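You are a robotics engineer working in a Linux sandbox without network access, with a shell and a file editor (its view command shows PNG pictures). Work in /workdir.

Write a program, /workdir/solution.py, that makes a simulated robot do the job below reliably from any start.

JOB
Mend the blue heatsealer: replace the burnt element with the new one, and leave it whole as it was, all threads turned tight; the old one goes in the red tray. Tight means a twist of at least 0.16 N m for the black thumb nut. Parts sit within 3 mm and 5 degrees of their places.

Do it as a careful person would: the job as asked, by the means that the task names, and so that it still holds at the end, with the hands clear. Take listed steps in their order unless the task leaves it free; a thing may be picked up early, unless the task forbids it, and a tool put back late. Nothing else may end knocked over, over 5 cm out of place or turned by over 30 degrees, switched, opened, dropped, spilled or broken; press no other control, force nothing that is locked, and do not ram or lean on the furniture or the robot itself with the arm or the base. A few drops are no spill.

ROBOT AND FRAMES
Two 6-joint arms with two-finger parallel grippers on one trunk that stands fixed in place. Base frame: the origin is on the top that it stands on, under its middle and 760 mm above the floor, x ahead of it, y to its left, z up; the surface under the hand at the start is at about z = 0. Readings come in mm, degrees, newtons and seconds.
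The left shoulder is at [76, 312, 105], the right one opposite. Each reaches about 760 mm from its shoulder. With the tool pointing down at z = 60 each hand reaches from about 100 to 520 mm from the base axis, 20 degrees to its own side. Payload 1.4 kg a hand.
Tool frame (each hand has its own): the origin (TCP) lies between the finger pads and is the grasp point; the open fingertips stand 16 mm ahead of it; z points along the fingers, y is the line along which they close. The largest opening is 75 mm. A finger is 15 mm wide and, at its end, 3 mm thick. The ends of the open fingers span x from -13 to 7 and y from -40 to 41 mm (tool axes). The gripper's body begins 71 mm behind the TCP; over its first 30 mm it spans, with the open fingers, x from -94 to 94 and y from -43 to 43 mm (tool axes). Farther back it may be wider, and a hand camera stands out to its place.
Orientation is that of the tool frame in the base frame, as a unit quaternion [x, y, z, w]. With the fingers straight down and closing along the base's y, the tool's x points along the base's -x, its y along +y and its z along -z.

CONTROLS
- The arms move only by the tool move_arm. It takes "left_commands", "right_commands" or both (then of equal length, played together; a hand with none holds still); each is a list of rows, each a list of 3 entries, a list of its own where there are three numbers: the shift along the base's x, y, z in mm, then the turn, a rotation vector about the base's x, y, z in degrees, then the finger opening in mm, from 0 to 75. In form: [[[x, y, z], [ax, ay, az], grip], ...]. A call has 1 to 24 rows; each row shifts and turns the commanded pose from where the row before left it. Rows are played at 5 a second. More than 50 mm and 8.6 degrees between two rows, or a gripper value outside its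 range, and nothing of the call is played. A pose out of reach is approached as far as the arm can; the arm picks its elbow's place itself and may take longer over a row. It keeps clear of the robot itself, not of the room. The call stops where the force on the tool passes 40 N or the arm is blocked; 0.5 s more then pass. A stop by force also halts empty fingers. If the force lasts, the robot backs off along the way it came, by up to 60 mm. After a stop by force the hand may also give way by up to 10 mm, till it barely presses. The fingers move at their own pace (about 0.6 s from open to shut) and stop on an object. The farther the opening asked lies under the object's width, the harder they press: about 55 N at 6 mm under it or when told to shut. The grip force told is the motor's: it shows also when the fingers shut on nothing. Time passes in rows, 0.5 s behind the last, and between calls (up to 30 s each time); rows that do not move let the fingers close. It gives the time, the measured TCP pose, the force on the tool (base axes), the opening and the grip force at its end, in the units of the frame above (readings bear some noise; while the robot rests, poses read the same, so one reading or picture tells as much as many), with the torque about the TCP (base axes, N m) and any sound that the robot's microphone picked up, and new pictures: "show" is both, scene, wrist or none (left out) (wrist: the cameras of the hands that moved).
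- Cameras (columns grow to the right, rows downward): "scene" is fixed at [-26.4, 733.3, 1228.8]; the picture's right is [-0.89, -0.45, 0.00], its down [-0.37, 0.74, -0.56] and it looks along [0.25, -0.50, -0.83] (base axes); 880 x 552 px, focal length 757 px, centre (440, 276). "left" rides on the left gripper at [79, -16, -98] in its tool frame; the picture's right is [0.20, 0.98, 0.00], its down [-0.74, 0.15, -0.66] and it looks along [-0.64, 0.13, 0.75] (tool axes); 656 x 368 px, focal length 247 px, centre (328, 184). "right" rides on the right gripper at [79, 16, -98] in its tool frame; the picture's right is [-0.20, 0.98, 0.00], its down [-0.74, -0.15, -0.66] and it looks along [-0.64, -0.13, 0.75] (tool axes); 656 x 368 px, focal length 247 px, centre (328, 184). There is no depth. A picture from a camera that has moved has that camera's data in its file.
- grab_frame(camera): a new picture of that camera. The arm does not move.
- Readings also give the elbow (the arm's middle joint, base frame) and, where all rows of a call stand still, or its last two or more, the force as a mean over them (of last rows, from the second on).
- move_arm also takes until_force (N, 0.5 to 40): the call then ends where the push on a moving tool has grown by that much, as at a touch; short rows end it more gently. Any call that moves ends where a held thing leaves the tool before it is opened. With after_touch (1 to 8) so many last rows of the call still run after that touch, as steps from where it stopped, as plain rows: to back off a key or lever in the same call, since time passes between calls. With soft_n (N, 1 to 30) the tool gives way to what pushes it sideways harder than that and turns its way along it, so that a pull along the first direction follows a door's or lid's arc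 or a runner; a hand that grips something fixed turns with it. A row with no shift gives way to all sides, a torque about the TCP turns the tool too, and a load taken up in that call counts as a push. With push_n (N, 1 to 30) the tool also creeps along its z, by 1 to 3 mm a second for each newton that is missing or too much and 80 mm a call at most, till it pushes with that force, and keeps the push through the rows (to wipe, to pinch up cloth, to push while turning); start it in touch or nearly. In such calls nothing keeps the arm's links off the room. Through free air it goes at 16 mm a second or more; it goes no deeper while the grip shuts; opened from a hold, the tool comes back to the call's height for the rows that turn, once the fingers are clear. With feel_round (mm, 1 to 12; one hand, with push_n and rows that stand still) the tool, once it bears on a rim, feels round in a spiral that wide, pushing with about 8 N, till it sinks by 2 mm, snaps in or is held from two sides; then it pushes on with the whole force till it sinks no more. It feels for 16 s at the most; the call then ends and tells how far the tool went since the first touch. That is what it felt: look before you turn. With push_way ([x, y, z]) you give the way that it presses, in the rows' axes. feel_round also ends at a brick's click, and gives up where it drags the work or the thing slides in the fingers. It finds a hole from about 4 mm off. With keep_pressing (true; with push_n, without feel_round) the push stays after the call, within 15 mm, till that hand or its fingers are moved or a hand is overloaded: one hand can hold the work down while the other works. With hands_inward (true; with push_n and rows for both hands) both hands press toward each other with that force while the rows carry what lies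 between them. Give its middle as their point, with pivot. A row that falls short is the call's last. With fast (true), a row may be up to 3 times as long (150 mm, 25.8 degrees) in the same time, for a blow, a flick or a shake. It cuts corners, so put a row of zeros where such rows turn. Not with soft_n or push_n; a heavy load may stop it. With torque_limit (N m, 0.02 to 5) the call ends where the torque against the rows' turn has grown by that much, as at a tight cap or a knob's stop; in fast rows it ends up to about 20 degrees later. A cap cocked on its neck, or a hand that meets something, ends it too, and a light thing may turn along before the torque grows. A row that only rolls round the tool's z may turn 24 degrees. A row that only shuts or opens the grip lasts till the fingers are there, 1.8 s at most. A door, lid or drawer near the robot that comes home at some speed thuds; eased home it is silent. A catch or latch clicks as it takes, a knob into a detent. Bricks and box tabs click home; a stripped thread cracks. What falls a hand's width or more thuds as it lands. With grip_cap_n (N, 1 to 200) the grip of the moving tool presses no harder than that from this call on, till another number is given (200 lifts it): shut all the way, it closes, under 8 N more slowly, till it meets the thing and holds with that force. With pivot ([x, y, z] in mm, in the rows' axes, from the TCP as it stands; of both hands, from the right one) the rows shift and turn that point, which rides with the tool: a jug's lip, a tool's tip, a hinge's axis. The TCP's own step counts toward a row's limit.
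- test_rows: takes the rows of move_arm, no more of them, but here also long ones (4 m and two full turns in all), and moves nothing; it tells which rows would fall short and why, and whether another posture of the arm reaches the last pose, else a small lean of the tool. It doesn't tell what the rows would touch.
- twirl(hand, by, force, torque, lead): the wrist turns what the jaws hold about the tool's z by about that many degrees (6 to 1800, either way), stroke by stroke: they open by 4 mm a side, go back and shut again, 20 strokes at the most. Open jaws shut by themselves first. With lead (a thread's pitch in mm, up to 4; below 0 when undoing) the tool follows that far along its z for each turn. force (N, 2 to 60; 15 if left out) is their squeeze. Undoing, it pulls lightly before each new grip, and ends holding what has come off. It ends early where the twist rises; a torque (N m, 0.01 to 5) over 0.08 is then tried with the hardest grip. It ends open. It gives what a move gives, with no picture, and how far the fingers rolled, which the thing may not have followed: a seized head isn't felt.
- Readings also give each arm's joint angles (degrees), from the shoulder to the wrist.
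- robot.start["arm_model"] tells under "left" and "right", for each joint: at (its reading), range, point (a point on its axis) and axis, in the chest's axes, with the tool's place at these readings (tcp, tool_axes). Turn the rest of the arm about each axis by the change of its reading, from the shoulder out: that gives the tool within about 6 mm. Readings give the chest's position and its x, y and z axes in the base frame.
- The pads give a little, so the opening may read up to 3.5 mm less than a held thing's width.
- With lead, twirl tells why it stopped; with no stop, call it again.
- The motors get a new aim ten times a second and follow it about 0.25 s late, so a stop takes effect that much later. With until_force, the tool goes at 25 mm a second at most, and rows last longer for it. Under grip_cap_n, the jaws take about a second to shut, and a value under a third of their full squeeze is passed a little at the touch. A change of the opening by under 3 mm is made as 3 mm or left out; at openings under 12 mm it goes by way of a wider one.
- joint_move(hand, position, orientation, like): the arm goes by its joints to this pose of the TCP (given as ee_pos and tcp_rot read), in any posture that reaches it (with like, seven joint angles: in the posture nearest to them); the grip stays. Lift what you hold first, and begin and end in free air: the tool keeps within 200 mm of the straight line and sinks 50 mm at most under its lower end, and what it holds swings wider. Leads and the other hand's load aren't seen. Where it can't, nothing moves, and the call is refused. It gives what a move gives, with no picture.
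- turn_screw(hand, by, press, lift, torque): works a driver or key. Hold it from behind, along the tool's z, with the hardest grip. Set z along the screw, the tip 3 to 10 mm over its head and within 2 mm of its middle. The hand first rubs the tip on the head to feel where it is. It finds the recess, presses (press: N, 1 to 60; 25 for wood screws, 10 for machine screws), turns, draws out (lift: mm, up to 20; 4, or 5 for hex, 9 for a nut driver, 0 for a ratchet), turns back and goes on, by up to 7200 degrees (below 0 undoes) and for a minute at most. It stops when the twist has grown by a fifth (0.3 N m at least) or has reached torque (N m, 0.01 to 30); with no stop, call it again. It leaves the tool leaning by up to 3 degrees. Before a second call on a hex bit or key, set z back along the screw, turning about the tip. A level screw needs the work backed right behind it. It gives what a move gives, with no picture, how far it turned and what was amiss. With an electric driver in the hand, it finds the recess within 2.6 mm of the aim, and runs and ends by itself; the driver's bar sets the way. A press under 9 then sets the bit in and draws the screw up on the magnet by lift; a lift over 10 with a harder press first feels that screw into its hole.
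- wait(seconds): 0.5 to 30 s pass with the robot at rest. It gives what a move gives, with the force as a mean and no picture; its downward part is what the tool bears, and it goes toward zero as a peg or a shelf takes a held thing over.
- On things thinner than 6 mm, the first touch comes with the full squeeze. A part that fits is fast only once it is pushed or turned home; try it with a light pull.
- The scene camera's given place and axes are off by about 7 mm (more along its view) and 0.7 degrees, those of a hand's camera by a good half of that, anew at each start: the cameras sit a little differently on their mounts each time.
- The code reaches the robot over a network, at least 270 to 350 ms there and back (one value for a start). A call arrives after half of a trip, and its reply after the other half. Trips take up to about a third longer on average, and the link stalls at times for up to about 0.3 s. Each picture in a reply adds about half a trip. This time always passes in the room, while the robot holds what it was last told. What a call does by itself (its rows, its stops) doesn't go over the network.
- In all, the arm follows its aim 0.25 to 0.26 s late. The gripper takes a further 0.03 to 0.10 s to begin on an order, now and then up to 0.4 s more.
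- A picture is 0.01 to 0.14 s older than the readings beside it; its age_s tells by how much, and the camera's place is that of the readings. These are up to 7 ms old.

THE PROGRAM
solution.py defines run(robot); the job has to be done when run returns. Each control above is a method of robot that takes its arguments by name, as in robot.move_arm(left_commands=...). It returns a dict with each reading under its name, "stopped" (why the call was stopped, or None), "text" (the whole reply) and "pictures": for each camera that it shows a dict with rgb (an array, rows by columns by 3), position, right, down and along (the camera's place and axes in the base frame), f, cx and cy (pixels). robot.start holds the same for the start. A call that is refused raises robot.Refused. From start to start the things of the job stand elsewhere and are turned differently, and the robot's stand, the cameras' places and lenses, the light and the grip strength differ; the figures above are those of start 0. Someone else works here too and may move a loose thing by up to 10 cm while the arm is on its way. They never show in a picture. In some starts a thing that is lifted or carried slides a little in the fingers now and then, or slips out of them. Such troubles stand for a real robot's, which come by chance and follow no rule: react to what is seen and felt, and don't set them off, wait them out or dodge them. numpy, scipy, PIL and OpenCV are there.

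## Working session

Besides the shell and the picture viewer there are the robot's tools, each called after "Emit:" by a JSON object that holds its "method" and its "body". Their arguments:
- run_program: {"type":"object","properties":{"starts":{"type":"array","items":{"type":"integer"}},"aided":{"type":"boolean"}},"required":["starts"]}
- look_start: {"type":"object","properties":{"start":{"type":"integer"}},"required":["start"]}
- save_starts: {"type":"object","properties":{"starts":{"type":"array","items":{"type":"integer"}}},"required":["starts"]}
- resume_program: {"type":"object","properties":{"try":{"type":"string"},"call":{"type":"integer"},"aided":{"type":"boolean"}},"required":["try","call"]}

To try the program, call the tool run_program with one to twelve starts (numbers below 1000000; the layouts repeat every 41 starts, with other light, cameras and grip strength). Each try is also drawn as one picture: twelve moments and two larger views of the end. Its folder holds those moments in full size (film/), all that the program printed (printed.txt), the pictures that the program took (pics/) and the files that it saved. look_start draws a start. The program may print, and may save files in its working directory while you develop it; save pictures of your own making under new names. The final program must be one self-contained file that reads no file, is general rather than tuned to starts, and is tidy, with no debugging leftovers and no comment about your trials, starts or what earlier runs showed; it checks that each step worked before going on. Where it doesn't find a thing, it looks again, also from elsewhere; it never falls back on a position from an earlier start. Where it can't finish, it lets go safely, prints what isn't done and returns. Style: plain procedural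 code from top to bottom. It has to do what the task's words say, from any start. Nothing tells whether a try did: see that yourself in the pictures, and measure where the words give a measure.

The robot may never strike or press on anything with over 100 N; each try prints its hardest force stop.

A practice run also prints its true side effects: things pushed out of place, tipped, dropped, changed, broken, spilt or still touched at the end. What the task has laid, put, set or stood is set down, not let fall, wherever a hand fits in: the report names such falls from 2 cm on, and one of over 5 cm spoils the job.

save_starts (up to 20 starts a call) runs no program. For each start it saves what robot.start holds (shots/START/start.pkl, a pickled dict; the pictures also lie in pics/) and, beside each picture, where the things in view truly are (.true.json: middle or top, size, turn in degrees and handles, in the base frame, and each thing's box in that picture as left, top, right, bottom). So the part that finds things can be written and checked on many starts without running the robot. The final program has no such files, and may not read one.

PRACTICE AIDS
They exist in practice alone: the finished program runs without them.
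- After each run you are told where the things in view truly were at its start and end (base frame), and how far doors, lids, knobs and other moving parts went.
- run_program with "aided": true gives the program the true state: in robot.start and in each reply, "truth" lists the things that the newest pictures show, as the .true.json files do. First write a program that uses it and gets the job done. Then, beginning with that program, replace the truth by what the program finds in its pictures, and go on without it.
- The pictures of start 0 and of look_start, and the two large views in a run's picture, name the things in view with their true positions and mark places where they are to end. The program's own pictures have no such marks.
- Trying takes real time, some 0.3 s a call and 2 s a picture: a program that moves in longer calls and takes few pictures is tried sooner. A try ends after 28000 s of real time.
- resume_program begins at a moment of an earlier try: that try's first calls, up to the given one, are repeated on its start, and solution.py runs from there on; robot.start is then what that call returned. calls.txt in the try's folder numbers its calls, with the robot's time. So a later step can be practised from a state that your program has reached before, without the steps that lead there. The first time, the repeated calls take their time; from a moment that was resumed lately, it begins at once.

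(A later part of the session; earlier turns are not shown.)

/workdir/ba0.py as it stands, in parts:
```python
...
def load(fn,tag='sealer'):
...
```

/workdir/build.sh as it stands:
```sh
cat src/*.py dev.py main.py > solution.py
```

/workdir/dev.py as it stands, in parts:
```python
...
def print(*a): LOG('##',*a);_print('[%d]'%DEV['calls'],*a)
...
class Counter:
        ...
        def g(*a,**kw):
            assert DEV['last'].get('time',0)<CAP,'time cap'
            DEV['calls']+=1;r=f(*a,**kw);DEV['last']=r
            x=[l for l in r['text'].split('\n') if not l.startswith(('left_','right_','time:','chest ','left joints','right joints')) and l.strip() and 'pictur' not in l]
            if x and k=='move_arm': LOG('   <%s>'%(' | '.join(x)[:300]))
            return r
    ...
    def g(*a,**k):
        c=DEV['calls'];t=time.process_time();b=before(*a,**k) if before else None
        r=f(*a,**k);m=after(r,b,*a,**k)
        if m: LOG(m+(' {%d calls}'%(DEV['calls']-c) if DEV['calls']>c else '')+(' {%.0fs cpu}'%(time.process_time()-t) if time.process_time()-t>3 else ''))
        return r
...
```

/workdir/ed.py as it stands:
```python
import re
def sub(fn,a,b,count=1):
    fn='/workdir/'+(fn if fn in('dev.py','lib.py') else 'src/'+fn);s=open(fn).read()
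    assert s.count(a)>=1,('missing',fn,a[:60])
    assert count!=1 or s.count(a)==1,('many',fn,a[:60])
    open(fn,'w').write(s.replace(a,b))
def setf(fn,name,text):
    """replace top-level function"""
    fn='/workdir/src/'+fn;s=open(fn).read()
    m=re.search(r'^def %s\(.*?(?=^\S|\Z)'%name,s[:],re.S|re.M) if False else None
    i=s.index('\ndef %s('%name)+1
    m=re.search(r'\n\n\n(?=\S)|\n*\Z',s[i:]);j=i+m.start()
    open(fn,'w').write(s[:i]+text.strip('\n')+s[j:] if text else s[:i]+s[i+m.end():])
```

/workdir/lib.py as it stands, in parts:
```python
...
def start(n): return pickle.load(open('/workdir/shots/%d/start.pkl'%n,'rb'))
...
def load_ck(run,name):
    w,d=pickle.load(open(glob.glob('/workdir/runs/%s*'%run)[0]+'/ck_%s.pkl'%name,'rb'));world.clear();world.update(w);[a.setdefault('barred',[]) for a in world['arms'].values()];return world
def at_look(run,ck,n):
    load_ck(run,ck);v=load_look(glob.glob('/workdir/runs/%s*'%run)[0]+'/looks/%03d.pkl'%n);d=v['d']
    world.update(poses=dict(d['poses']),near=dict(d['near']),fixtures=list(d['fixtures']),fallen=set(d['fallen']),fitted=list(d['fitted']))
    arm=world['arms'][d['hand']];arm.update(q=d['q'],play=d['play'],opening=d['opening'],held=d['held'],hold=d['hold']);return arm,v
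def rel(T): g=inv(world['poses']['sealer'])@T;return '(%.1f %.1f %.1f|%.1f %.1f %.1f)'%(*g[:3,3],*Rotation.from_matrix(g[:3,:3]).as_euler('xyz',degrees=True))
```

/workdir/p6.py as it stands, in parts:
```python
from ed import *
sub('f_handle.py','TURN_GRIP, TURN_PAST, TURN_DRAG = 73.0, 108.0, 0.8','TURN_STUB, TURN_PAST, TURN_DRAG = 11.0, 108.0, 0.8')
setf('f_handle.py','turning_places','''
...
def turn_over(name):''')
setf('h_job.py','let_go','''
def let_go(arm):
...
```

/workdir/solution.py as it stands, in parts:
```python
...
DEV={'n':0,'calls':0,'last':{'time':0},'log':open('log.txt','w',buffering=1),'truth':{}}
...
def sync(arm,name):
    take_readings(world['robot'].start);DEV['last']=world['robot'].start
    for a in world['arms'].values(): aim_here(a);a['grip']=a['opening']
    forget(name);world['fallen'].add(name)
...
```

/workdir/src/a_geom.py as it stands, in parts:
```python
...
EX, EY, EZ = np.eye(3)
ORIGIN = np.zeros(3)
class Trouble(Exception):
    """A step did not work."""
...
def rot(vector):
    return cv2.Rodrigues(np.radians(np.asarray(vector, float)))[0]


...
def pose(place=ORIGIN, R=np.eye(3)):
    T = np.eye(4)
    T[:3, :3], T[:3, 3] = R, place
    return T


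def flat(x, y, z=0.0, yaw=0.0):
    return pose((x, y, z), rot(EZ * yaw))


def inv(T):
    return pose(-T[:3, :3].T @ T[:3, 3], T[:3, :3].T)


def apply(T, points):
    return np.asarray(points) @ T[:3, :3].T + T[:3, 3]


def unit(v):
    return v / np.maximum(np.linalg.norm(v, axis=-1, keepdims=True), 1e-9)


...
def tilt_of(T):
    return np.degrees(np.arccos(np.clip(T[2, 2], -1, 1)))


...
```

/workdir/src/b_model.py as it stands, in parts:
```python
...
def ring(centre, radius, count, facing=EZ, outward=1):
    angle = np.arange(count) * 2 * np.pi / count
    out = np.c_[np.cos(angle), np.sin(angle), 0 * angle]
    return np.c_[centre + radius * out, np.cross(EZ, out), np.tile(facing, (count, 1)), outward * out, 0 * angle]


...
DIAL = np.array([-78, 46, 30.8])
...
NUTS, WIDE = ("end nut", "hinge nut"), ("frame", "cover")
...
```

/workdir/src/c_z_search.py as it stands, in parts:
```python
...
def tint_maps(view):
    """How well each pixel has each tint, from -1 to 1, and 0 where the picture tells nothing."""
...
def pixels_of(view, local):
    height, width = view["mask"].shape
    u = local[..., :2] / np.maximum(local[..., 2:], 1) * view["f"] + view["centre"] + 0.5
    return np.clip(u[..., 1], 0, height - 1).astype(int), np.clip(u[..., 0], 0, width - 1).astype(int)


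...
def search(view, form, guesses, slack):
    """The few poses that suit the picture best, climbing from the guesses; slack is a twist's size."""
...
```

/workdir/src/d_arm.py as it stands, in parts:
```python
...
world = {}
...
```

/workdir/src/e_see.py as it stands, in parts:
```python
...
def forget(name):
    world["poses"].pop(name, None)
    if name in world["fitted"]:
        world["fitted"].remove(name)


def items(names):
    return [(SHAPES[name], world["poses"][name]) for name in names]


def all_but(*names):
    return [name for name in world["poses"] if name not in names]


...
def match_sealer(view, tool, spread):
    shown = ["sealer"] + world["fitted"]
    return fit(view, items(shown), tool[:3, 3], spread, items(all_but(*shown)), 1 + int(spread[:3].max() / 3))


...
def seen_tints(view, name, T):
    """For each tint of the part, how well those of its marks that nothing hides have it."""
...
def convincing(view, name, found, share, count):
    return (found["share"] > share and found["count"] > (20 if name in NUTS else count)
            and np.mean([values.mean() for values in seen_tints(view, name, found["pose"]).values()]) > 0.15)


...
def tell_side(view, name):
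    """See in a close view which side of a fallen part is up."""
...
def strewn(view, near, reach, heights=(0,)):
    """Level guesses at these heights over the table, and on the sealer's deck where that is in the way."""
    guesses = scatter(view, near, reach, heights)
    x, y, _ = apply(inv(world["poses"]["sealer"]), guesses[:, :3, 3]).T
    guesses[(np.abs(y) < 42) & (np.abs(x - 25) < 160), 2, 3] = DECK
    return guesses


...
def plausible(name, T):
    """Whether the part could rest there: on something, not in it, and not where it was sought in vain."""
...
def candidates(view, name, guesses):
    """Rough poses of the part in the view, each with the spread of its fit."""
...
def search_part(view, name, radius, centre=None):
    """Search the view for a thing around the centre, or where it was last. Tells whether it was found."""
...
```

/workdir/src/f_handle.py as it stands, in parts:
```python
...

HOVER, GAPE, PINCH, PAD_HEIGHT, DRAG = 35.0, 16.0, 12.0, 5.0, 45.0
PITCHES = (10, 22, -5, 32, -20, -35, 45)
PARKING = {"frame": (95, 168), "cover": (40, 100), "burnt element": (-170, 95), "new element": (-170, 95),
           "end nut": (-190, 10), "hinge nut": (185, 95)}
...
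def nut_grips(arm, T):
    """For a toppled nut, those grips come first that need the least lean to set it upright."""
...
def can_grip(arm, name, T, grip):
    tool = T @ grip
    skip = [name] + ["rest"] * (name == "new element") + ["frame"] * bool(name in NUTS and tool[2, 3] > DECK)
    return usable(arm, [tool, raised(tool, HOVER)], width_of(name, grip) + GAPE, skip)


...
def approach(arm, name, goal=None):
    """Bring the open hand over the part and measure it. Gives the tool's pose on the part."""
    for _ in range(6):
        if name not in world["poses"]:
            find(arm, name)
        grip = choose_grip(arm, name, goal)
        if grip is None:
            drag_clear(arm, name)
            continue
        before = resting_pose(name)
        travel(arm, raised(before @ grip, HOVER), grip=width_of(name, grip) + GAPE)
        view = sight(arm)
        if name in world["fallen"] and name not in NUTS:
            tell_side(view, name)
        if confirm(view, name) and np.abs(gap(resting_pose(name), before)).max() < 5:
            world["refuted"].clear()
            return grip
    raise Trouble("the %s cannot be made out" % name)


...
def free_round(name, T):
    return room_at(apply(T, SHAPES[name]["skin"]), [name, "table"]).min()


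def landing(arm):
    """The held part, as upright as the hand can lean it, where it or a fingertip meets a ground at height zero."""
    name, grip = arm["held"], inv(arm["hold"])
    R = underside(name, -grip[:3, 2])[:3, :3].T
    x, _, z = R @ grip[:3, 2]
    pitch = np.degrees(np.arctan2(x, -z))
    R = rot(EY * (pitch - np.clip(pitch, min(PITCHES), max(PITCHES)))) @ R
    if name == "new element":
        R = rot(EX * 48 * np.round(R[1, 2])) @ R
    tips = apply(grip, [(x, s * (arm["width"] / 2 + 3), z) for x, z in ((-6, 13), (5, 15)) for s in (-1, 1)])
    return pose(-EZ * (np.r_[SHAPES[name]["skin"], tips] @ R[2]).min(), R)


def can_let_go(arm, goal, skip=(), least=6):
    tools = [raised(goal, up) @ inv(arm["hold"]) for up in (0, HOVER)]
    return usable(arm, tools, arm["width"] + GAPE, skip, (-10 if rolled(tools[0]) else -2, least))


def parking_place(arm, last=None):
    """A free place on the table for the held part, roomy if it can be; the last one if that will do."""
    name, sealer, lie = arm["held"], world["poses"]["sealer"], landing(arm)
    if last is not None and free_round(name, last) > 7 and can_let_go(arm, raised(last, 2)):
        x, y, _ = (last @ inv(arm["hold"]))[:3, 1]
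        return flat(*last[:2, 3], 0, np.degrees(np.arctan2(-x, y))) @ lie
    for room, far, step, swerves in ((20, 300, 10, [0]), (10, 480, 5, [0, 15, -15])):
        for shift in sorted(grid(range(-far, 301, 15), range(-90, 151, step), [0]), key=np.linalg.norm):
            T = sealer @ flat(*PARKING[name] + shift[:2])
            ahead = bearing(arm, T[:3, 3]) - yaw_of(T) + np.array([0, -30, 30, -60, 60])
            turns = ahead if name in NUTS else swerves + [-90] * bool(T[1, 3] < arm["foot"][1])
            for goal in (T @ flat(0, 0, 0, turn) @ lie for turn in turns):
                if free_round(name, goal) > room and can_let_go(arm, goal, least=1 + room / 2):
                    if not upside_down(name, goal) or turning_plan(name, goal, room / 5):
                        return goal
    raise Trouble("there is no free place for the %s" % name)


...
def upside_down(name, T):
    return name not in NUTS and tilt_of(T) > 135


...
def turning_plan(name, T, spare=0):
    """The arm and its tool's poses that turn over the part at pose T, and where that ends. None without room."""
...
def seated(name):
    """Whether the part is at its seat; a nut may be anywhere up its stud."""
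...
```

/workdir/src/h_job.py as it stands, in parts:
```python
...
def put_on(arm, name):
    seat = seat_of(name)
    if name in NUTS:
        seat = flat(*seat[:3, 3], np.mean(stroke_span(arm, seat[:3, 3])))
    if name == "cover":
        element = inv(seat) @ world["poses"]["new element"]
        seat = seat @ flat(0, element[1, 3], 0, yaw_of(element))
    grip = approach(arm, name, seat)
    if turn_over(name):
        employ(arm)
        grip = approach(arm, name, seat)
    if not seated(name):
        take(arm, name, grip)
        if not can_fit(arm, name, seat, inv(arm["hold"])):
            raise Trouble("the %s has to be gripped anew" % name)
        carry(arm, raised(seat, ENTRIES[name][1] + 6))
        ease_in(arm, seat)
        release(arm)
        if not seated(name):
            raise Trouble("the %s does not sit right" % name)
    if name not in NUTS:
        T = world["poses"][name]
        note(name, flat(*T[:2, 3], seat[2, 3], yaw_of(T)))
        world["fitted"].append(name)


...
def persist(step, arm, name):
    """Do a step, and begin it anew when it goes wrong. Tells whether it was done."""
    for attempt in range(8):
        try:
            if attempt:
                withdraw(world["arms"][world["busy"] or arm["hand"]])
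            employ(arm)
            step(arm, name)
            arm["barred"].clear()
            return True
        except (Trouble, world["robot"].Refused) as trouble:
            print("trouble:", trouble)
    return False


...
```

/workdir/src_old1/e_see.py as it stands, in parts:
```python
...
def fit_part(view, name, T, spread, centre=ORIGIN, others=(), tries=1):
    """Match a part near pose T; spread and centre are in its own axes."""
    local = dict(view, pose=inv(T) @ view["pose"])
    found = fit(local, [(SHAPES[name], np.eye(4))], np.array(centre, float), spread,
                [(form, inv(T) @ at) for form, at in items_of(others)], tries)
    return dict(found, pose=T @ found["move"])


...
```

```bash
cd /workdir && cat vd.py; python vd.py 050_start306 2 1 103 113 118 117; cp v/a.png v/b.png; python vd.py 050_start303 2 1 24 25 26 27; grep -v "swing\|creep\|sealer sp" runs/050_start303/log.txt | grep -A32 "INJECT drop hinge" | cut -c1-220 | head -50
```

```text
from lib import *
# usage: vd.py run cols scale n...  : looks with the model drawn in
run=sys.argv[1];cols=int(sys.argv[2]);s=float(sys.argv[3]);ims=[]
for n in sys.argv[4:]:
    v=load_look(glob.glob('runs/%s*'%run)[0]+'/looks/%03d.pkl'%int(n));im=big(v,s).copy();d=v['d']
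    its=[(SHAPES[k],T) for k,T in d['poses'].items()]
    try: dots(im,v,its,s=s)
    except Exception as e: print(e)
    cv2.putText(im,n,(5,20),0,.7,(0,255,0),2);ims.append(im)
cv2.imwrite('v/a.png',tile(ims,cols))
[141|332] ## INJECT drop hinge nut 31/36 (156.8 90.7 15.9|0.2 -0.3 -152.3)
[143|334] ## trouble: the hinge nut slipped out of the fingers
[147|340]     SEARCH hinge nut (152.0 87.6 13.9|91.0 -1.6 -45.4) [([269.0, 184.0, 13.0], -137.0, 90), ([338.0, -153.0, 8.0], -9.0, 0)] {4s cpu}
[149|348]     SEARCH hinge nut (142.8 77.8 8.7|35.8 3.2 119.9) [([269.0, 184.0, 13.0], -137.0, 90), ([338.0, -153.0, 8.0], -9.0, 0)] {4s cpu}
[149|348]   grip hinge nut x 2 pitch 4 at (142.8 77.8 8.7|-0.0 -36.0 -145.6)
[151|355]     check hinge nut True 0.74 n36 (142.6 80.5 7.2|0.3 -36.1 -145.6) [([269.0, 184.0, 13.0], -137.0, 90), ([338.0, -153.0, 8.0], -9.0, 0)]
[151|355]   grip hinge nut x 2 pitch 4 at (142.6 80.5 7.2|-0.0 -36.1 -145.1)
[153|357]     check hinge nut True 0.77 n39 (142.4 80.9 7.0|0.1 -36.0 -145.1) [([269.0, 184.0, 13.0], -137.0, 90), ([338.0, -153.0, 8.0], -9.0, 0)]
[155|360]     check hinge nut True 0.65 n35 (143.3 82.1 5.3|0.2 -36.2 -145.1) [([269.0, 184.0, 13.0], -137.0, 90), ([338.0, -153.0, 8.0], -9.0, 0)]
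[161|368]     held hinge nut 0.56 n21 (142.7 81.3 14.1|0.5 -36.7 -145.3) slid [0. 0. 0. 0. 0. 0.] [([269.0, 183.0, 23.0], -137.0, 90), ([338.0, -153.0, 8.0], -9.0, 0)]
[161|368]   took hinge nut opening 24.2 {8 calls}
[162|372]   carried to (185.0 95.0 0.0|0.0 0.0 -171.4) at (183.1 93.0 12.3|0.3 -0.7 -171.2) {1 calls}
[163|373]     held hinge nut 0.59 n25 (183.1 92.9 12.5|0.3 -0.7 -171.2) slid [0. 0. 0. 0. 0. 0.] [([259.0, 217.0, 20.0], 153.0, 125), ([338.0, -153.0, 8.0], -9.0, 0)]
[168|380]     check hinge nut False 0.40 n23 (178.9 89.5 7.9|0.2 0.4 -171.4) [([266.0, 207.0, 8.0], 160.0, 180), ([338.0, -153.0, 8.0], -9.0, 0)]
[168|380]     check hinge nut False 0.56 n31 (175.3 88.0 6.2|-0.3 -0.2 -171.4) [([266.0, 207.0, 8.0], 160.0, 180), ([338.0, -153.0, 8.0], -9.0, 0)]
[168|380]     SEARCH hinge nut (170.4 85.7 -0.1|0.2 -0.3 78.3) [([266.0, 207.0, 8.0], 160.0, 180), ([338.0, -153.0, 8.0], -9.0, 0)]
[168|380] ## trouble: the hinge nut did not stay where it was put
[170|385] == checkpoint 3 call 170 look 31
[170|385] ===== take the frame off
[170|385]   plan 4
[172|394]   grip frame x -50 pitch 20 at (0.0 0.0 62.0|0.0 0.0 0.0)
[174|399]     check frame True 0.96 n273 (0.2 -0.1 61.7|-0.0 -0.2 -0.0) [([350.0, 38.0, 68.0], -90.0, 0)]
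[176|402]     check frame True 0.96 n281 (0.2 -0.0 61.7|-0.0 -0.1 -0.0) [([350.0, 38.0, 68.0], -90.0, 0)]
[186|415]     held frame 0.92 n248 (-1.0 -0.7 82.7|-0.2 0.3 -0.1) slid [-0.5 -0.5  1.3 -0.2 -0.  -0.1] [([351.0, 38.0, 88.0], -90.0, 0)]
[186|415]   took frame opening 47.4 {12 calls}
[187|420] ## INJECT drop frame 10/20 (42.2 79.5 68.5|0.2 0.8 0.1)
[189|423] ## trouble: the frame slipped out of the fingers
[191|426]     SEARCH frame None [([270.0, 79.0, 14.0], -90.0, 4)] {7s cpu}
[193|437]     SEARCH frame (49.6 80.2 3.2|-2.8 3.2 179.9) [([270.0, 79.0, 14.0], -90.0, 4)] {7s cpu}
[195|448]     SEARCH frame (40.5 79.4 8.2|-1.1 3.5 179.7) [([270.0, 79.0, 14.0], -90.0, 4)] {7s cpu}
[195|448]   no grip
[197|460]     check frame True 0.96 n126 (41.6 78.8 8.0|-0.8 3.6 179.9) [([270.0, 79.0, 14.0], -90.0, 4)]
[199|466]   DRAGGED frame (41.6 123.8 8.0|-0.8 3.6 179.9) [([248.0, 83.0, 12.0], -81.0, 14)] {4 calls}
```

View /workdir/v/b.png

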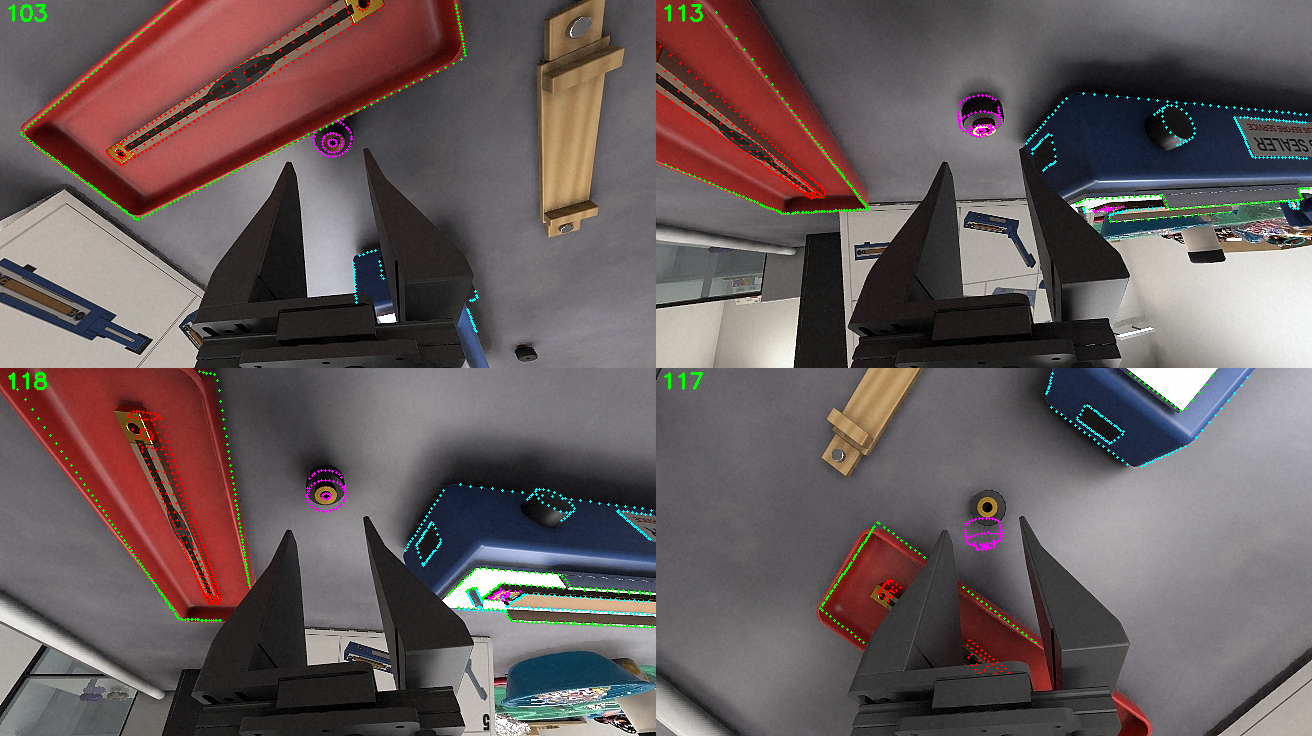

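View /workdir/v/a.png

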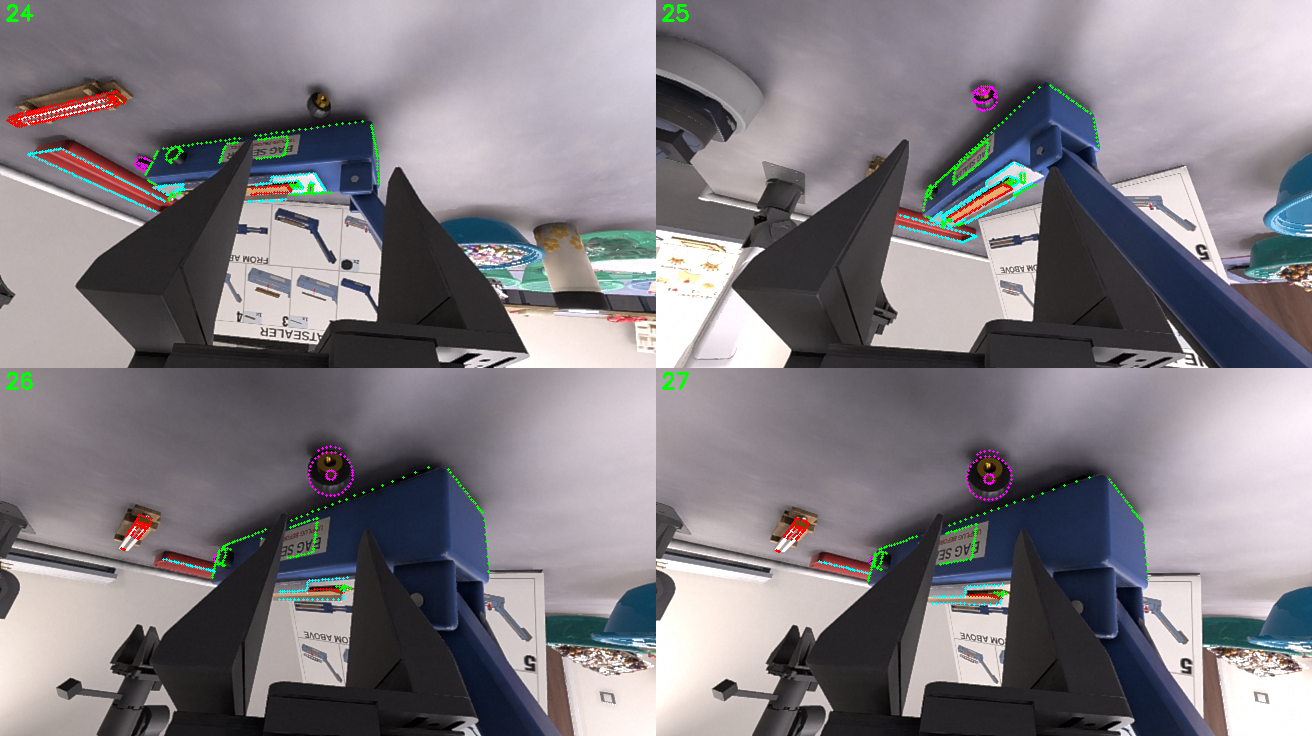

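```bash
cd /workdir && cp src_old7/e_see.py src/e_see.py && python e1.py && cat > e3.py <<'E'
from ed import *
setf('e_see.py','like_a_nut','''
def like_a_nut(view, name, T):
    """Whether there is something black and colourless at pose T, other than the dial or the second nut."""
    eye, tints = view["pose"][:3, 3], seen_tints(view, name, T)
    others = [apply(world["poses"][other], 8 * EZ) for other in all_but(name) if other in NUTS]
    beside = np.cross([apply(world["poses"]["sealer"], DIAL), *others] - eye, unit(apply(T, 8 * EZ) - eye))
    return (np.percentile(tints["black"], 80) > 0.4 and np.percentile(tints["plain"], 65) > 0.8
            and np.linalg.norm(beside, axis=1).min() > 12
            and (tilt_of(T) < 35 or T[2, 3] < 25 or brass_score(view, T) > 0.3 > view_slant(view, T)))


def view_slant(view, T):
    return unit(view["pose"][:3, 3] - T[:3, 3]) @ T[:3, 2]


def brass_score(view, T):
    """How well the view bears out, from -1 to 1, that a nut at pose T is brass below and black on top."""
    below = view_slant(view, T) < 0
    face = apply(inv(view["pose"]) @ T, ring((0, 0, 0 if below else 16), 4.6, 16)[:, :3])
    return tint_maps(view)["warm"][pixels_of(view, face)].mean() * (1 if below else -1)
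''')
E
python e3.py; cat > t72.py <<'E'
from lib import *
import re
jobs=[]
for run in sorted(glob.glob('runs/0[2-5]*')):
    if not os.path.exists(run+'/log.txt') or not glob.glob(run+'/ck_*.pkl'): continue
    n=None;k=0;prev=''
    for l in open(run+'/log.txt'):
        m=re.search(r'look (\d+) sealer',l)
        if m: n=int(m[1])
        m=re.search(r'check (end nut|hinge nut) True .*?\((.*?)\|',l)
        if m and 'grip' in prev and os.path.exists(run+'/looks/%03d.pkl'%n): jobs.append((run[5:],n,m[1],30))
        m=re.search(r'SEARCH (end nut|hinge nut) ',l)
        if m and k<8 and os.path.exists(run+'/looks/%03d.pkl'%n): jobs.append((run[5:],n,m[1],130));k+=1
        if 'sealer sp' not in l and 'plan' not in l: prev=l
jobs=sorted(set(jobs));res=[]
for run,n,name,rad in jobs[int(sys.argv[1])::2]:
    ck=sorted(glob.glob('runs/%s/ck_*.pkl'%run))[-1].split('ck_')[1][:-4]
    try: arm,v=at_look(run,ck,n)
    except Exception as e: continue
    if rad==30 and name not in world['fallen']: continue
    d=v['d'];tool=v['pose']@inv(d['mount'])
    f=match_sealer(v,tool,np.array([3,3,3,1,1,1]))
    if f['share']>0.68 and f['count']>50: v['pose']=inv(f['move'])@v['pose']
    T=world['near'][name];world['poses'].pop(name,None);world['fallen'].add(name);world['refuted']=[]
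    se=[t for t in d['truth'] or [] if t['name']=='blue heatsealer']
    M=world['poses']['sealer']@inv(flat(se[0]['centre'][0]+6,se[0]['centre'][1]-116,0,90)) if se else np.eye(4)
    tr=sorted([t for t in d['truth'] or [] if t['name']=='black thumb nut'],key=lambda t:np.linalg.norm(apply(M,t['centre'])-T[:3,3]))
    if not tr: continue
    c=apply(M,tr[0]['centre']);out=[]
    for T,sp in candidates(v,name,strewn(v,T[:3,3],rad)):
        f=fit_part(v,name,T,sp,items(all_but(name)),tries=2);T=f['pose']
        if convincing(v,name,f,0.6,60) and plausible(name,T):
            near=np.linalg.norm(apply(T,EZ*8)-c)
            out.append(dict(score=f['score'],share=f['share'],count=f['count'],lying=sp.min()<1,tilt=tilt_of(T),near=near,brass=brass_score(v,T),slant=view_slant(v,T),like=like_a_nut(v,name,T),z=T[2,3]))
    res.append((run,n,name,rad,tr[0]['tilt'],out))
pickle.dump(res,open('t72_%s.pkl'%sys.argv[1],'wb'));print(len(res))
E
time (python t72.py 0 & python t72.py 1; wait)
```

```text
73
78
real	9m31.154s
user	18m35.039s
sys	0m2.398s
```

```bash
cd /workdir && ls t72_*.pkl && cat > t73.py <<'E'
import pickle,numpy as np
res=pickle.load(open('t72_0.pkl','rb'))+pickle.load(open('t72_1.pkl','rb'))
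def ev(w,thr=0.72,show=False,bonus=0.05):
    c={'ok':0,'side':0,'false':0,'none':0}
    for run,n,name,rad,tilt,out in sorted(res,key=lambda r:r[:2]):
        h=[o for o in out if o['share']>thr and o['like']]
        h.sort(key=lambda o:-(o['score']+bonus*o['lying']+0.1*np.log(o['count'])+w*o['brass']))
        if not h: k='none'
        elif h[0]['near']>25: k='false'
        elif abs(h[0]['tilt']-tilt)>25: k='side'
        else: k='ok'
        c[k]+=1
        if show and (k in('side','false') or k=='none' and rad==30):
            f=lambda o:'t%.0f d%.0f sc%.2f sh%.2f n%d b%.1f %s'%(o['tilt'],o['near'],o['score'],o['share'],o['count'],o['brass'],'L' if o['like'] else '-')
            good=sorted([o for o in out if o['near']<25 and abs(o['tilt']-tilt)<25],key=lambda o:-o['score'])
            print(run,n,name,rad,'true',tilt,k,[f(o) for o in h[:1]],'| right:',[f(o) for o in good[:1]])
    return c
for w in (0,0.05,0.1,0.15,0.2,0.3): print(w,ev(w))
ev(0.15,show=True)
E
python t73.py
```

```text
t72_0.pkl
t72_1.pkl
0 {'ok': 130, 'side': 3, 'false': 5, 'none': 13}
0.05 {'ok': 132, 'side': 1, 'false': 5, 'none': 13}
0.1 {'ok': 132, 'side': 1, 'false': 5, 'none': 13}
0.15 {'ok': 132, 'side': 1, 'false': 5, 'none': 13}
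0.2 {'ok': 132, 'side': 1, 'false': 5, 'none': 13}
0.3 {'ok': 132, 'side': 1, 'false': 5, 'none': 13}
020_start8 71 end nut 130 true 0 false ['t49 d263 sc0.82 sh0.86 n25 b1.0 L'] | right: []
020_start8 72 end nut 130 true 0 false ['t104 d225 sc0.83 sh0.86 n28 b1.0 L'] | right: []
020_start8 73 end nut 130 true 0 false ['t39 d267 sc0.85 sh0.90 n27 b-1.0 L'] | right: []
032_start22 96 hinge nut 130 true 49 false ['t88 d95 sc0.58 sh0.72 n29 b1.0 L'] | right: []
047_start234 26 hinge nut 30 true 0 none [] | right: []
050_start303 25 hinge nut 130 true 90 side ['t32 d3 sc0.80 sh0.90 n38 b-0.5 L'] | right: []
050_start308 127 end nut 30 true 0 false ['t0 d49 sc0.82 sh0.87 n49 b1.0 L'] | right: []
```

```bash
cd /workdir && cat >> t73.py <<'E'
good=[(o['brass'],o['slant'],run,n,rad) for run,n,name,rad,tilt,out in res for o in sorted([o for o in out if o['near']<25 and abs(o['tilt']-tilt)<15 and o['share']>0.72 and o['like']],key=lambda o:-o['score'])[:1]]
print([(round(float(g[0]),2),round(float(g[1]),2))+g[2:] for g in sorted(good)[:22]])
E
python t73.py | tail -1
```

```text
[(0.31, 0.7, '024_start14', 91, 130), (0.92, -0.47, '050_start306', 113, 30), (0.98, -0.26, '047_start223', 27, 30), (1.0, -0.31, '050_start306', 112, 130), (1.0, -1.0, '050_start306', 117, 130), (1.0, -0.89, '050_start306', 103, 30), (1.0, -0.88, '047_start223', 25, 130), (1.0, -0.83, '050_start303', 31, 130), (1.0, -0.8, '050_start306', 118, 30), (1.0, -0.8, '050_start303', 27, 30), (1.0, -0.8, '050_start303', 26, 30), (1.0, -0.77, '050_start306', 187, 130), (1.0, -0.76, '050_start306', 102, 130), (1.0, -0.74, '050_start306', 101, 130), (1.0, -0.69, '047_start223', 24, 130), (1.0, -0.67, '050_start303', 24, 130), (1.0, -0.29, '047_start223', 26, 30), (1.0, 0.36, '032_start22', 81, 130), (1.0, 0.42, '032_start22',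 91, 30), (1.0, 0.5, '032_start22', 89, 30), (1.0, 0.59, '050_start311', 93, 30), (1.0, 0.62, '050_start304', 99, 130)]
```

```bash
cd /workdir && sed -i "s/h=\[o for o in out if o\['share'\]>thr and o\['like'\]\]/h=[o for o in out if o['share']>thr and o['like'] and o['brass']>0.1]/" t73.py && python t73.py | head -14 && cp src_old7/e_see.py src/e_see.py && python e1.py && cat > e3.py <<'E'
from ed import *
setf('e_see.py','like_a_nut','''
def like_a_nut(view, name, T):
    """Whether there is something at pose T that is black but for a brass underside, and not the dial or the second nut."""
    eye, tints = view["pose"][:3, 3], seen_tints(view, name, T)
    others = [apply(world["poses"][other], 8 * EZ) for other in all_but(name) if other in NUTS]
    beside = np.cross([apply(world["poses"]["sealer"], DIAL), *others] - eye, unit(apply(T, 8 * EZ) - eye))
    from_below = apply(inv(T), eye)[2] < 0
    face = apply(inv(view["pose"]) @ T, ring((0, 0, 0 if from_below else 16), 4.6, 16)[:, :3])
    brass = tint_maps(view)["warm"][pixels_of(view, face)].mean()
    return (np.percentile(tints["black"], 80) > 0.4 and np.percentile(tints["plain"], 65) > 0.8
            and np.linalg.norm(beside, axis=1).min() > 12
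            and (brass > 0.1 if from_below else brass < -0.1 and (tilt_of(T) < 35 or T[2, 3] < 25)))
''')
sub('f_handle.py','''        if name in world["fallen"] and name not in NUTS:
            tell_side(view, name)
''','''        if name in world["fallen"] and name in NUTS:
            search_part(view, name, 30)
        elif name in world["fallen"]:
            tell_side(view, name)
''')
sub('f_handle.py','''    R = rot(EY * (pitch - np.clip(pitch, min(PITCHES), max(PITCHES)))) @ R
''','''    lean = pitch - np.clip(pitch, min(PITCHES), max(PITCHES))
    R = rot(EY * (lean if abs(lean) < NUT_TIPS_BACK else 180)) @ R
''')
sub('f_handle.py','HOVER, GAPE, PINCH, PAD_HEIGHT, DRAG = 35.0, 16.0, 12.0, 5.0, 45.0','HOVER, GAPE, PINCH, PAD_HEIGHT, DRAG, NUT_TIPS_BACK = 35.0, 16.0, 12.0, 5.0, 45.0, 107.0')
sub('f_handle.py','''                if free_round(name, goal) > room and can_let_go(arm, goal, least=1 + room / 2):
                    if not upside_down(name, goal) or turning_plan(name, goal, room / 5):
                        return goal
''','''                if free_round(name, goal) > room and can_let_go(arm, goal, least=1 + room / 2):
                    if tilt_of(goal) < 135 or can_turn_over(arm, name, goal, room / 5):
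                        return goal
''')
sub('f_handle.py','''def parking_place(arm, last=None):''','''def can_turn_over(arm, name, T, spare):
    """Whether there is room to right a part that lies upside down; a nut needs a steeply leaning grip for that."""
    if name not in NUTS:
        return bool(turning_plan(name, T, spare))
    steep = [(turn, grip) for turn, grip in nut_grips(arm, T) if tilt_of(grip) > 34 and abs(grip[2, 1]) < 0.1]
    return sum(can_grip(arm, name, T @ turn, grip) for turn, grip in steep) > 2


def parking_place(arm, last=None):''')
sub('h_job.py','''        if not seated(name):
            raise Trouble("the %s does not sit right" % name)''','''        if not seated(name):
            world["fallen"].add(name)
            raise Trouble("the %s does not sit right" % name)''')
sub('h_job.py','for attempt in range(8):','for attempt in range(12):')
E
python e3.py && cat > t74.py <<'E'
from lib import *
import time
for run,ck in (('050_start306','9'),('050_start303','2'),('050_start300','9'),('050_start301','10'),('050_start304','10'),('050_start305','9'),('050_start308','9'),('050_start309','10'),('050_start310','9'),('050_start311','10')):
    load_ck(run,ck)
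    for name,hand in (('end nut','right'),('hinge nut','left')):
        arm=world['arms'][hand]
        if not arm['seen']: continue
        T=world['poses']['sealer']@flat(*PARKING[name],16)@pose(ORIGIN,rot(EX*180))
        for want in (10,35,45):
            turn,grip=[(t,g) for t,g in nut_grips(arm,T) if abs(tilt_of(g)-want)<1 and abs(g[2,1])<.1][0]
            forget(name);arm.update(held=name,hold=inv(grip),width=24.5);t=time.process_time()
            try: G=parking_place(arm);print(run,world['poses']['sealer'][:2,3].round(),name,want,rel(G),round(tilt_of(G)),'%.0fs'%(time.process_time()-t))
            except Trouble as e: print(run,name,want,e)
            arm['held']=None
E
python t74.py
```

```text
0 {'ok': 132, 'side': 0, 'false': 4, 'none': 15}
0.05 {'ok': 132, 'side': 0, 'false': 4, 'none': 15}
0.1 {'ok': 132, 'side': 0, 'false': 4, 'none': 15}
0.15 {'ok': 132, 'side': 0, 'false': 4, 'none': 15}
0.2 {'ok': 132, 'side': 0, 'false': 4, 'none': 15}
0.3 {'ok': 132, 'side': 0, 'false': 4, 'none': 15}
020_start8 71 end nut 130 true 0 false ['t49 d263 sc0.82 sh0.86 n25 b1.0 L'] | right: []
020_start8 72 end nut 130 true 0 false ['t104 d225 sc0.83 sh0.86 n28 b1.0 L'] | right: []
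032_start22 96 hinge nut 130 true 49 false ['t88 d95 sc0.58 sh0.72 n29 b1.0 L'] | right: []
047_start234 26 hinge nut 30 true 0 none [] | right: []
050_start308 127 end nut 30 true 0 false ['t0 d49 sc0.82 sh0.87 n49 b1.0 L'] | right: []
[(0.31, 0.7, '024_start14', 91, 130), (0.92, -0.47, '050_start306', 113, 30), (0.98, -0.26, '047_start223', 27, 30), (1.0, -0.31, '050_start306', 112, 130), (1.0, -1.0, '050_start306', 117, 130), (1.0, -0.89, '050_start306', 103, 30), (1.0, -0.88, '047_start223', 25, 130), (1.0, -0.83, '050_start303', 31, 130), (1.0, -0.8, '050_start306', 118, 30), (1.0, -0.8, '050_start303', 27, 30), (1.0, -0.8, '050_start303', 26, 30), (1.0, -0.77, '050_start306', 187, 130), (1.0, -0.76, '050_start306', 102, 130), (1.0, -0.74, '050_start306', 101, 130), (1.0, -0.69, '047_start223', 24, 130), (1.0, -0.67, '050_start303', 24, 130), (1.0, -0.29, '047_start223', 26, 30), (1.0, 0.36, '032_start22', 81, 130), (1.0, 0.42, '032_start22', 91, 30), (1.0, 0.5, '032_start22', 89, 30), (1.0, 0.59, '050_start311', 93, 30), (1.0, 0.62, '050_start304', 99, 130)]
050_start306 [409.  41.] end nut 10 (-205.0 30.0 16.0|180.0 0.0 112.8) 180 17s
050_start306 [409.  41.] end nut 35 (-190.0 20.0 14.8|180.0 80.0 144.4) 100 0s
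050_start306 [409.  41.] end nut 45 (-235.0 10.0 14.8|180.0 -80.0 47.1) 100 2s
050_start306 [409.  41.] hinge nut 10 (185.0 95.0 16.0|180.0 0.0 13.4) 180 0s
050_start306 [409.  41.] hinge nut 35 (185.0 95.0 14.8|180.0 80.0 73.4) 100 0s
050_start306 [409.  41.] hinge nut 45 (200.0 145.0 14.8|180.0 -80.0 13.4) 100 2s
050_start303 [349.  35.] end nut 10 (-190.0 40.0 16.0|-180.0 0.0 121.1) 180 16s
050_start303 [349.  35.] end nut 35 (-175.0 10.0 14.8|180.0 80.0 -179.3) 100 0s
050_start303 [349.  35.] end nut 45 (-235.0 80.0 14.8|180.0 -80.0 56.7) 100 3s
050_start300 [334.  33.] end nut 10 (-190.0 40.0 16.0|-180.0 0.0 121.1) 180 22s
050_start300 [334.  33.] end nut 35 (-205.0 0.0 14.8|180.0 80.0 54.7) 100 0s
050_start300 [334.  33.] end nut 45 (-175.0 90.0 14.8|180.0 -80.0 -169.7) 100 4s
050_start300 [334.  33.] hinge nut 10 (185.0 95.0 16.0|180.0 0.0 4.8) 180 0s
050_start300 [334.  33.] hinge nut 35 (185.0 95.0 14.8|180.0 80.0 124.8) 100 0s
050_start300 [334.  33.] hinge nut 45 (170.0 125.0 14.8|180.0 -80.0 -3.8) 100 1s
050_start301 [402.  30.] end nut 10 (-190.0 40.0 16.0|180.0 0.0 115.3) 180 20s
050_start301 [402.  30.] end nut 35 (-205.0 10.0 14.8|180.0 80.0 51.0) 100 0s
050_start301 [402.  30.] end nut 45 (-235.0 80.0 14.8|180.0 -80.0 50.4) 100 3s
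050_start301 [402.  30.] hinge nut 10 (185.0 95.0 16.0|180.0 0.0 11.4) 180 0s
050_start301 [402.  30.] hinge nut 35 (185.0 95.0 14.8|180.0 80.0 71.4) 100 0s
050_start301 [402.  30.] hinge nut 45 (185.0 135.0 14.8|180.0 -80.0 8.1) 100 1s
050_start304 [386.  34.] end nut 10 (-205.0 30.0 16.0|180.0 0.0 114.2) 180 15s
050_start304 [386.  34.] end nut 35 (-205.0 0.0 14.8|180.0 80.0 52.1) 100 0s
050_start304 [386.  34.] end nut 45 (-235.0 30.0 14.8|-180.0 -80.0 49.1) 100 2s
050_start304 [386.  34.] hinge nut 10 (185.0 95.0 16.0|180.0 0.0 11.4) 180 0s
050_start304 [386.  34.] hinge nut 35 (185.0 95.0 14.8|180.0 80.0 41.4) 100 0s
050_start304 [386.  34.] hinge nut 45 (170.0 125.0 14.8|180.0 -80.0 5.3) 100 1s
050_start305 [362. -18.] end nut 10 (-190.0 40.0 16.0|180.0 0.0 109.3) 180 20s
050_start305 [362. -18.] end nut 35 (-205.0 10.0 14.8|180.0 80.0 44.7) 100 0s
050_start305 [362. -18.] end nut 45 (-235.0 10.0 14.8|180.0 -80.0 39.1) 100 2s
050_start305 [362. -18.] hinge nut 10 (185.0 95.0 16.0|180.0 0.0 -2.8) 180 0s
050_start305 [362. -18.] hinge nut 35 (185.0 95.0 14.8|180.0 80.0 27.2) 100 0s
050_start305 [362. -18.] hinge nut 45 (185.0 115.0 14.8|180.0 -80.0 -5.6) 100 1s
050_start308 [436.  25.] end nut 10 (-205.0 10.0 16.0|180.0 0.0 98.5) 180 4s
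050_start308 [436.  25.] end nut 35 (-190.0 10.0 14.8|-180.0 80.0 100.5) 100 0s
050_start308 [436.  25.] end nut 45 (-220.0 60.0 14.8|-180.0 -80.0 37.3) 100 2s
050_start308 [436.  25.] hinge nut 10 (185.0 95.0 16.0|180.0 0.0 -1.0) 180 0s
050_start308 [436.  25.] hinge nut 35 (185.0 95.0 14.8|180.0 80.0 59.0) 100 0s
050_start308 [436.  25.] hinge nut 45 (185.0 125.0 14.8|180.0 -80.0 -4.5) 100 1s
050_start309 [346.  71.] end nut 10 (-190.0 40.0 16.0|180.0 0.0 127.4) 180 21s
050_start309 [346.  71.] end nut 35 (-205.0 -10.0 14.8|180.0 80.0 60.2) 100 1s
050_start309 [346.  71.] end nut 45 (-190.0 90.0 14.8|-180.0 -80.0 -166.0) 100 3s
050_start309 [346.  71.] hinge nut 10 (185.0 95.0 16.0|180.0 0.0 18.3) 180 0s
050_start309 [346.  71.] hinge nut 35 (185.0 95.0 14.8|-180.0 80.0 138.3) 100 0s
050_start309 [346.  71.] hinge nut 45 (155.0 125.0 14.8|180.0 -80.0 6.9) 100 1s
050_start310 [405.  24.] end nut 10 (-190.0 40.0 16.0|180.0 0.0 114.0) 180 20s
050_start310 [405.  24.] end nut 35 (-205.0 10.0 14.8|180.0 80.0 49.8) 100 0s
050_start310 [405.  24.] end nut 45 (-310.0 120.0 14.8|-180.0 -80.0 33.9) 100 5s
050_start310 [405.  24.] hinge nut 10 (185.0 95.0 16.0|180.0 0.0 10.3) 180 0s
050_start310 [405.  24.] hinge nut 35 (185.0 95.0 14.8|180.0 80.0 70.3) 100 0s
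050_start310 [405.  24.] hinge nut 45 (200.0 135.0 14.8|180.0 -80.0 10.4) 100 1s
050_start311 [400.  79.] end nut 10 (-190.0 40.0 16.0|180.0 0.0 122.0) 180 20s
050_start311 [400.  79.] end nut 35 (-205.0 0.0 14.8|180.0 80.0 56.9) 100 0s
050_start311 [400.  79.] end nut 45 (-295.0 130.0 14.8|180.0 -80.0 171.5) 100 4s
050_start311 [400.  79.] hinge nut 10 (185.0 105.0 16.0|180.0 0.0 21.1) 180 0s
050_start311 [400.  79.] hinge nut 35 (185.0 95.0 14.8|180.0 80.0 81.4) 100 0s
050_start311 [400.  79.] hinge nut 45 (155.0 145.0 14.8|180.0 -80.0 11.0) 100 2s
```

```bash
cd /workdir && ls runs/050_start306/*.pkl runs/050_start303/*.pkl | tr '\n' ' '; sed -n '538,542p' runs/050_start306/calls.txt | cut -c1-200; sed -n '255,259p' runs/050_start303/calls.txt | cut -c1-200
cat > main.py <<'E'
RESUME=None;LAST=99;INJECT={}
CAP=3300;DROPS=0
_run2=run
def run(robot):
    global RESUME,LAST,INJECT
    if robot.start['time']>900:
        def inj(a): sync(a,'end nut'); world['near']['end nut']=world['poses']['sealer']@flat(-137,3,90); world['refuted'].clear(); DEV.update(calls=540,n=100)
        RESUME=('050_start306',9);LAST=9;INJECT={9:('right',inj)}
    else:
        def inj(a): sync(a,'burnt element'); world['near']['burnt element']=world['poses']['sealer']@flat(-5,2,90); world['refuted'].clear(); DEV.update(calls=257,n=60)
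        RESUME=('050_start303',5);LAST=99;INJECT={5:('right',inj)}
    _run2(robot)
E
sh build.sh; python -c "import ast;ast.parse(open('solution.py').read())"
```

```text
runs/050_start303/ck_0.pkl runs/050_start303/ck_1.pkl runs/050_start303/ck_2.pkl runs/050_start303/ck_3.pkl runs/050_start303/ck_4.pkl runs/050_start303/ck_5.pkl runs/050_start303/ck_end.pkl runs/050_start306/ck_0.pkl runs/050_start306/ck_1.pkl runs/050_start306/ck_2.pkl runs/050_start306/ck_3.pkl runs/050_start306/ck_4.pkl runs/050_start306/ck_5.pkl runs/050_start306/ck_6.pkl runs/050_start306/ck_7.pkl runs/050_start306/ck_8.pkl runs/050_start306/ck_9.pkl runs/050_start306/ck_end.pkl 538 1036.3 s move_arm
539 1037.7 s move_arm
540 1038.9 s move_arm
541 1040.3 s move_arm
542 1041.8 s move_arm
255 579.7 s move_arm
256 580.9 s move_arm
257 582.2 s move_arm
258 584.2 s move_arm
259 585.3 s move_arm
```

Emit:
{"method": "resume_program", "body": {"try": "050_start306", "call": 540, "aided": true}}

```text
start 306: the program ran to its end; ended at 3304 s after 576 calls; force stops 0; side effects: none; picture: runs/051_start306/film.png
truly, at the start (base frame, mm): element middle [260.0, -130.0, 18.0], turned -90.0 degrees; brown element cover middle [400.0, 38.0, 65.0], turned -90.0 degrees; clamp frame middle [400.0, 38.0, 68.0], turned -90.0 degrees; black thumb nut middle [400.0, 152.0, 73.0], turned -90.0 degrees; black thumb nut middle [400.0, -76.0, 73.0], turned -90.0 degrees; burnt element middle [400.0, 38.0, 64.0], turned -90.0 degrees; scrap tray top [440.0, -270.0, 4.0], turned 0.0 degrees; red tray middle [440.0, -270.0, 11.0], turned 0.0 degrees; blue heatsealer middle [394.0, 154.0, 167.0], turned -90.0 degrees; leaflet middle [719.0, -68.0, 133.0], turned -93.0 degrees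; filled white mailer middle [427.0, 841.0, 23.0], turned 90.0 degrees
truly, at the end (base frame, mm): element middle [401.0, 38.0, 64.0], turned -90.0 degrees; brown element cover middle [401.0, 38.0, 65.0], turned 90.0 degrees; clamp frame middle [400.0, 38.0, 68.0], turned -90.0 degrees; black thumb nut middle [304.0, 224.0, 8.0], turned -91.0 degrees; burnt element middle [442.0, -273.0, 8.0], turned 180.0 degrees; scrap tray top [441.0, -271.0, 4.0], turned 0.0 degrees; red tray middle [441.0, -271.0, 11.0], turned 0.0 degrees; blue heatsealer middle [394.0, 153.0, 167.0], turned -90.0 degrees; leaflet middle [719.0, -68.0, 133.0], turned -93.0 degrees; filled white mailer middle [427.0, 841.0, 23.0], turned 90.0 degrees
 nowhere to be seen
[779] trouble: the end nut is nowhere to be seen
[833] trouble: the end nut is nowhere to be seen
[891] trouble: the end nut is nowhere to be seen
[945] trouble: the end nut is nowhere to be seen
[995] trouble: the end nut is nowhere to be seen
[1041] trouble: the end nut is nowhere to be seen
[1091] trouble: the end nut is nowhere to be seen
[1116] Traceback (most recent call last):
  File "solution.py", line 2168, in run
    if not persist(step,world['arms'][hand],name): print('NOT DONE',index);break
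           ~~~~~~~^^^^^^^^^^^^^^^^^^^^^^^^^^^^^^^
  File "solution.py", line 2230, in persist
    return _persist2(step,arm,name)
  File "solution.py", line 2158, in persist
    checkpoint(str(i));LOG('=====',STEPS[i][0]);return _persist(step,arm,name)
                                                       ~~~~~~~~^^^^^^^^^^^^^^^
  File "solution.py", line 2028, in persist
    step(arm, name)
    ~~~~^^^^^^^^^^^
  File "solution.py", line 1981, in screw_on
    put_on(arm, name)
    ~~~~~~^^^^^^^^^^^
  File "solution.py", line 1957, in put_on
    grip = approach(arm, name, seat)
  File "solution.py", line 1441, in approach
    find(arm, name)
    ~~~~^^^^^^^^^^^
  File "solution.py", line 1308, in find
    if go_to_see(arm, point, turn) and search_part(sight(arm), name, 200, point) and look_again(arm, name, turn):
                                                                                     ~~~~~~~~~~^^^^^^^^^^^^^^^^^
  File "solution.py", line 1294, in look_again
    if go_to_see(arm, first[:3, 3], other) and search_part(sight(arm), name, 50, first[:3, 3]):
                                                           ~~~~~^^^^^
  File "solution.py", line 1078, in sight
    view = look(arm)
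  File "solution.py", line 2082, in look
    v=_look(arm);DEV['n']+=1;v['n']=DEV['n']
  File "solution.py", line 805, in look
    view = make_view(snapshot(arm), true_pose(arm) @ arm["mount"])
                     ~~~~~~~~^^^^^
  File "solution.py", line 801, in snapshot
    return send(arm, [arm["command"]], show="wrist")["pictures"][arm["hand"]]
           ~~~~^^^^^^^^^^^^^^^^^^^^^^^^^^^^^^^^^^^^^
  File "solution.py", line 2112, in g
    r=f(*a,**k);m=after(r,b,*a,**k)
  File "solution.py", line 709, in send
    reply = world["robot"].move_arm(**{arm["hand"] + "_commands": rows}, **options)
  File "solution.py", line 2097, in g
    assert DEV['last'].get('time',0)<CAP,'time cap'
           ^^^^^^^^^^^^^^^^^^^^^^^^^^^^^
AssertionError: time cap
```

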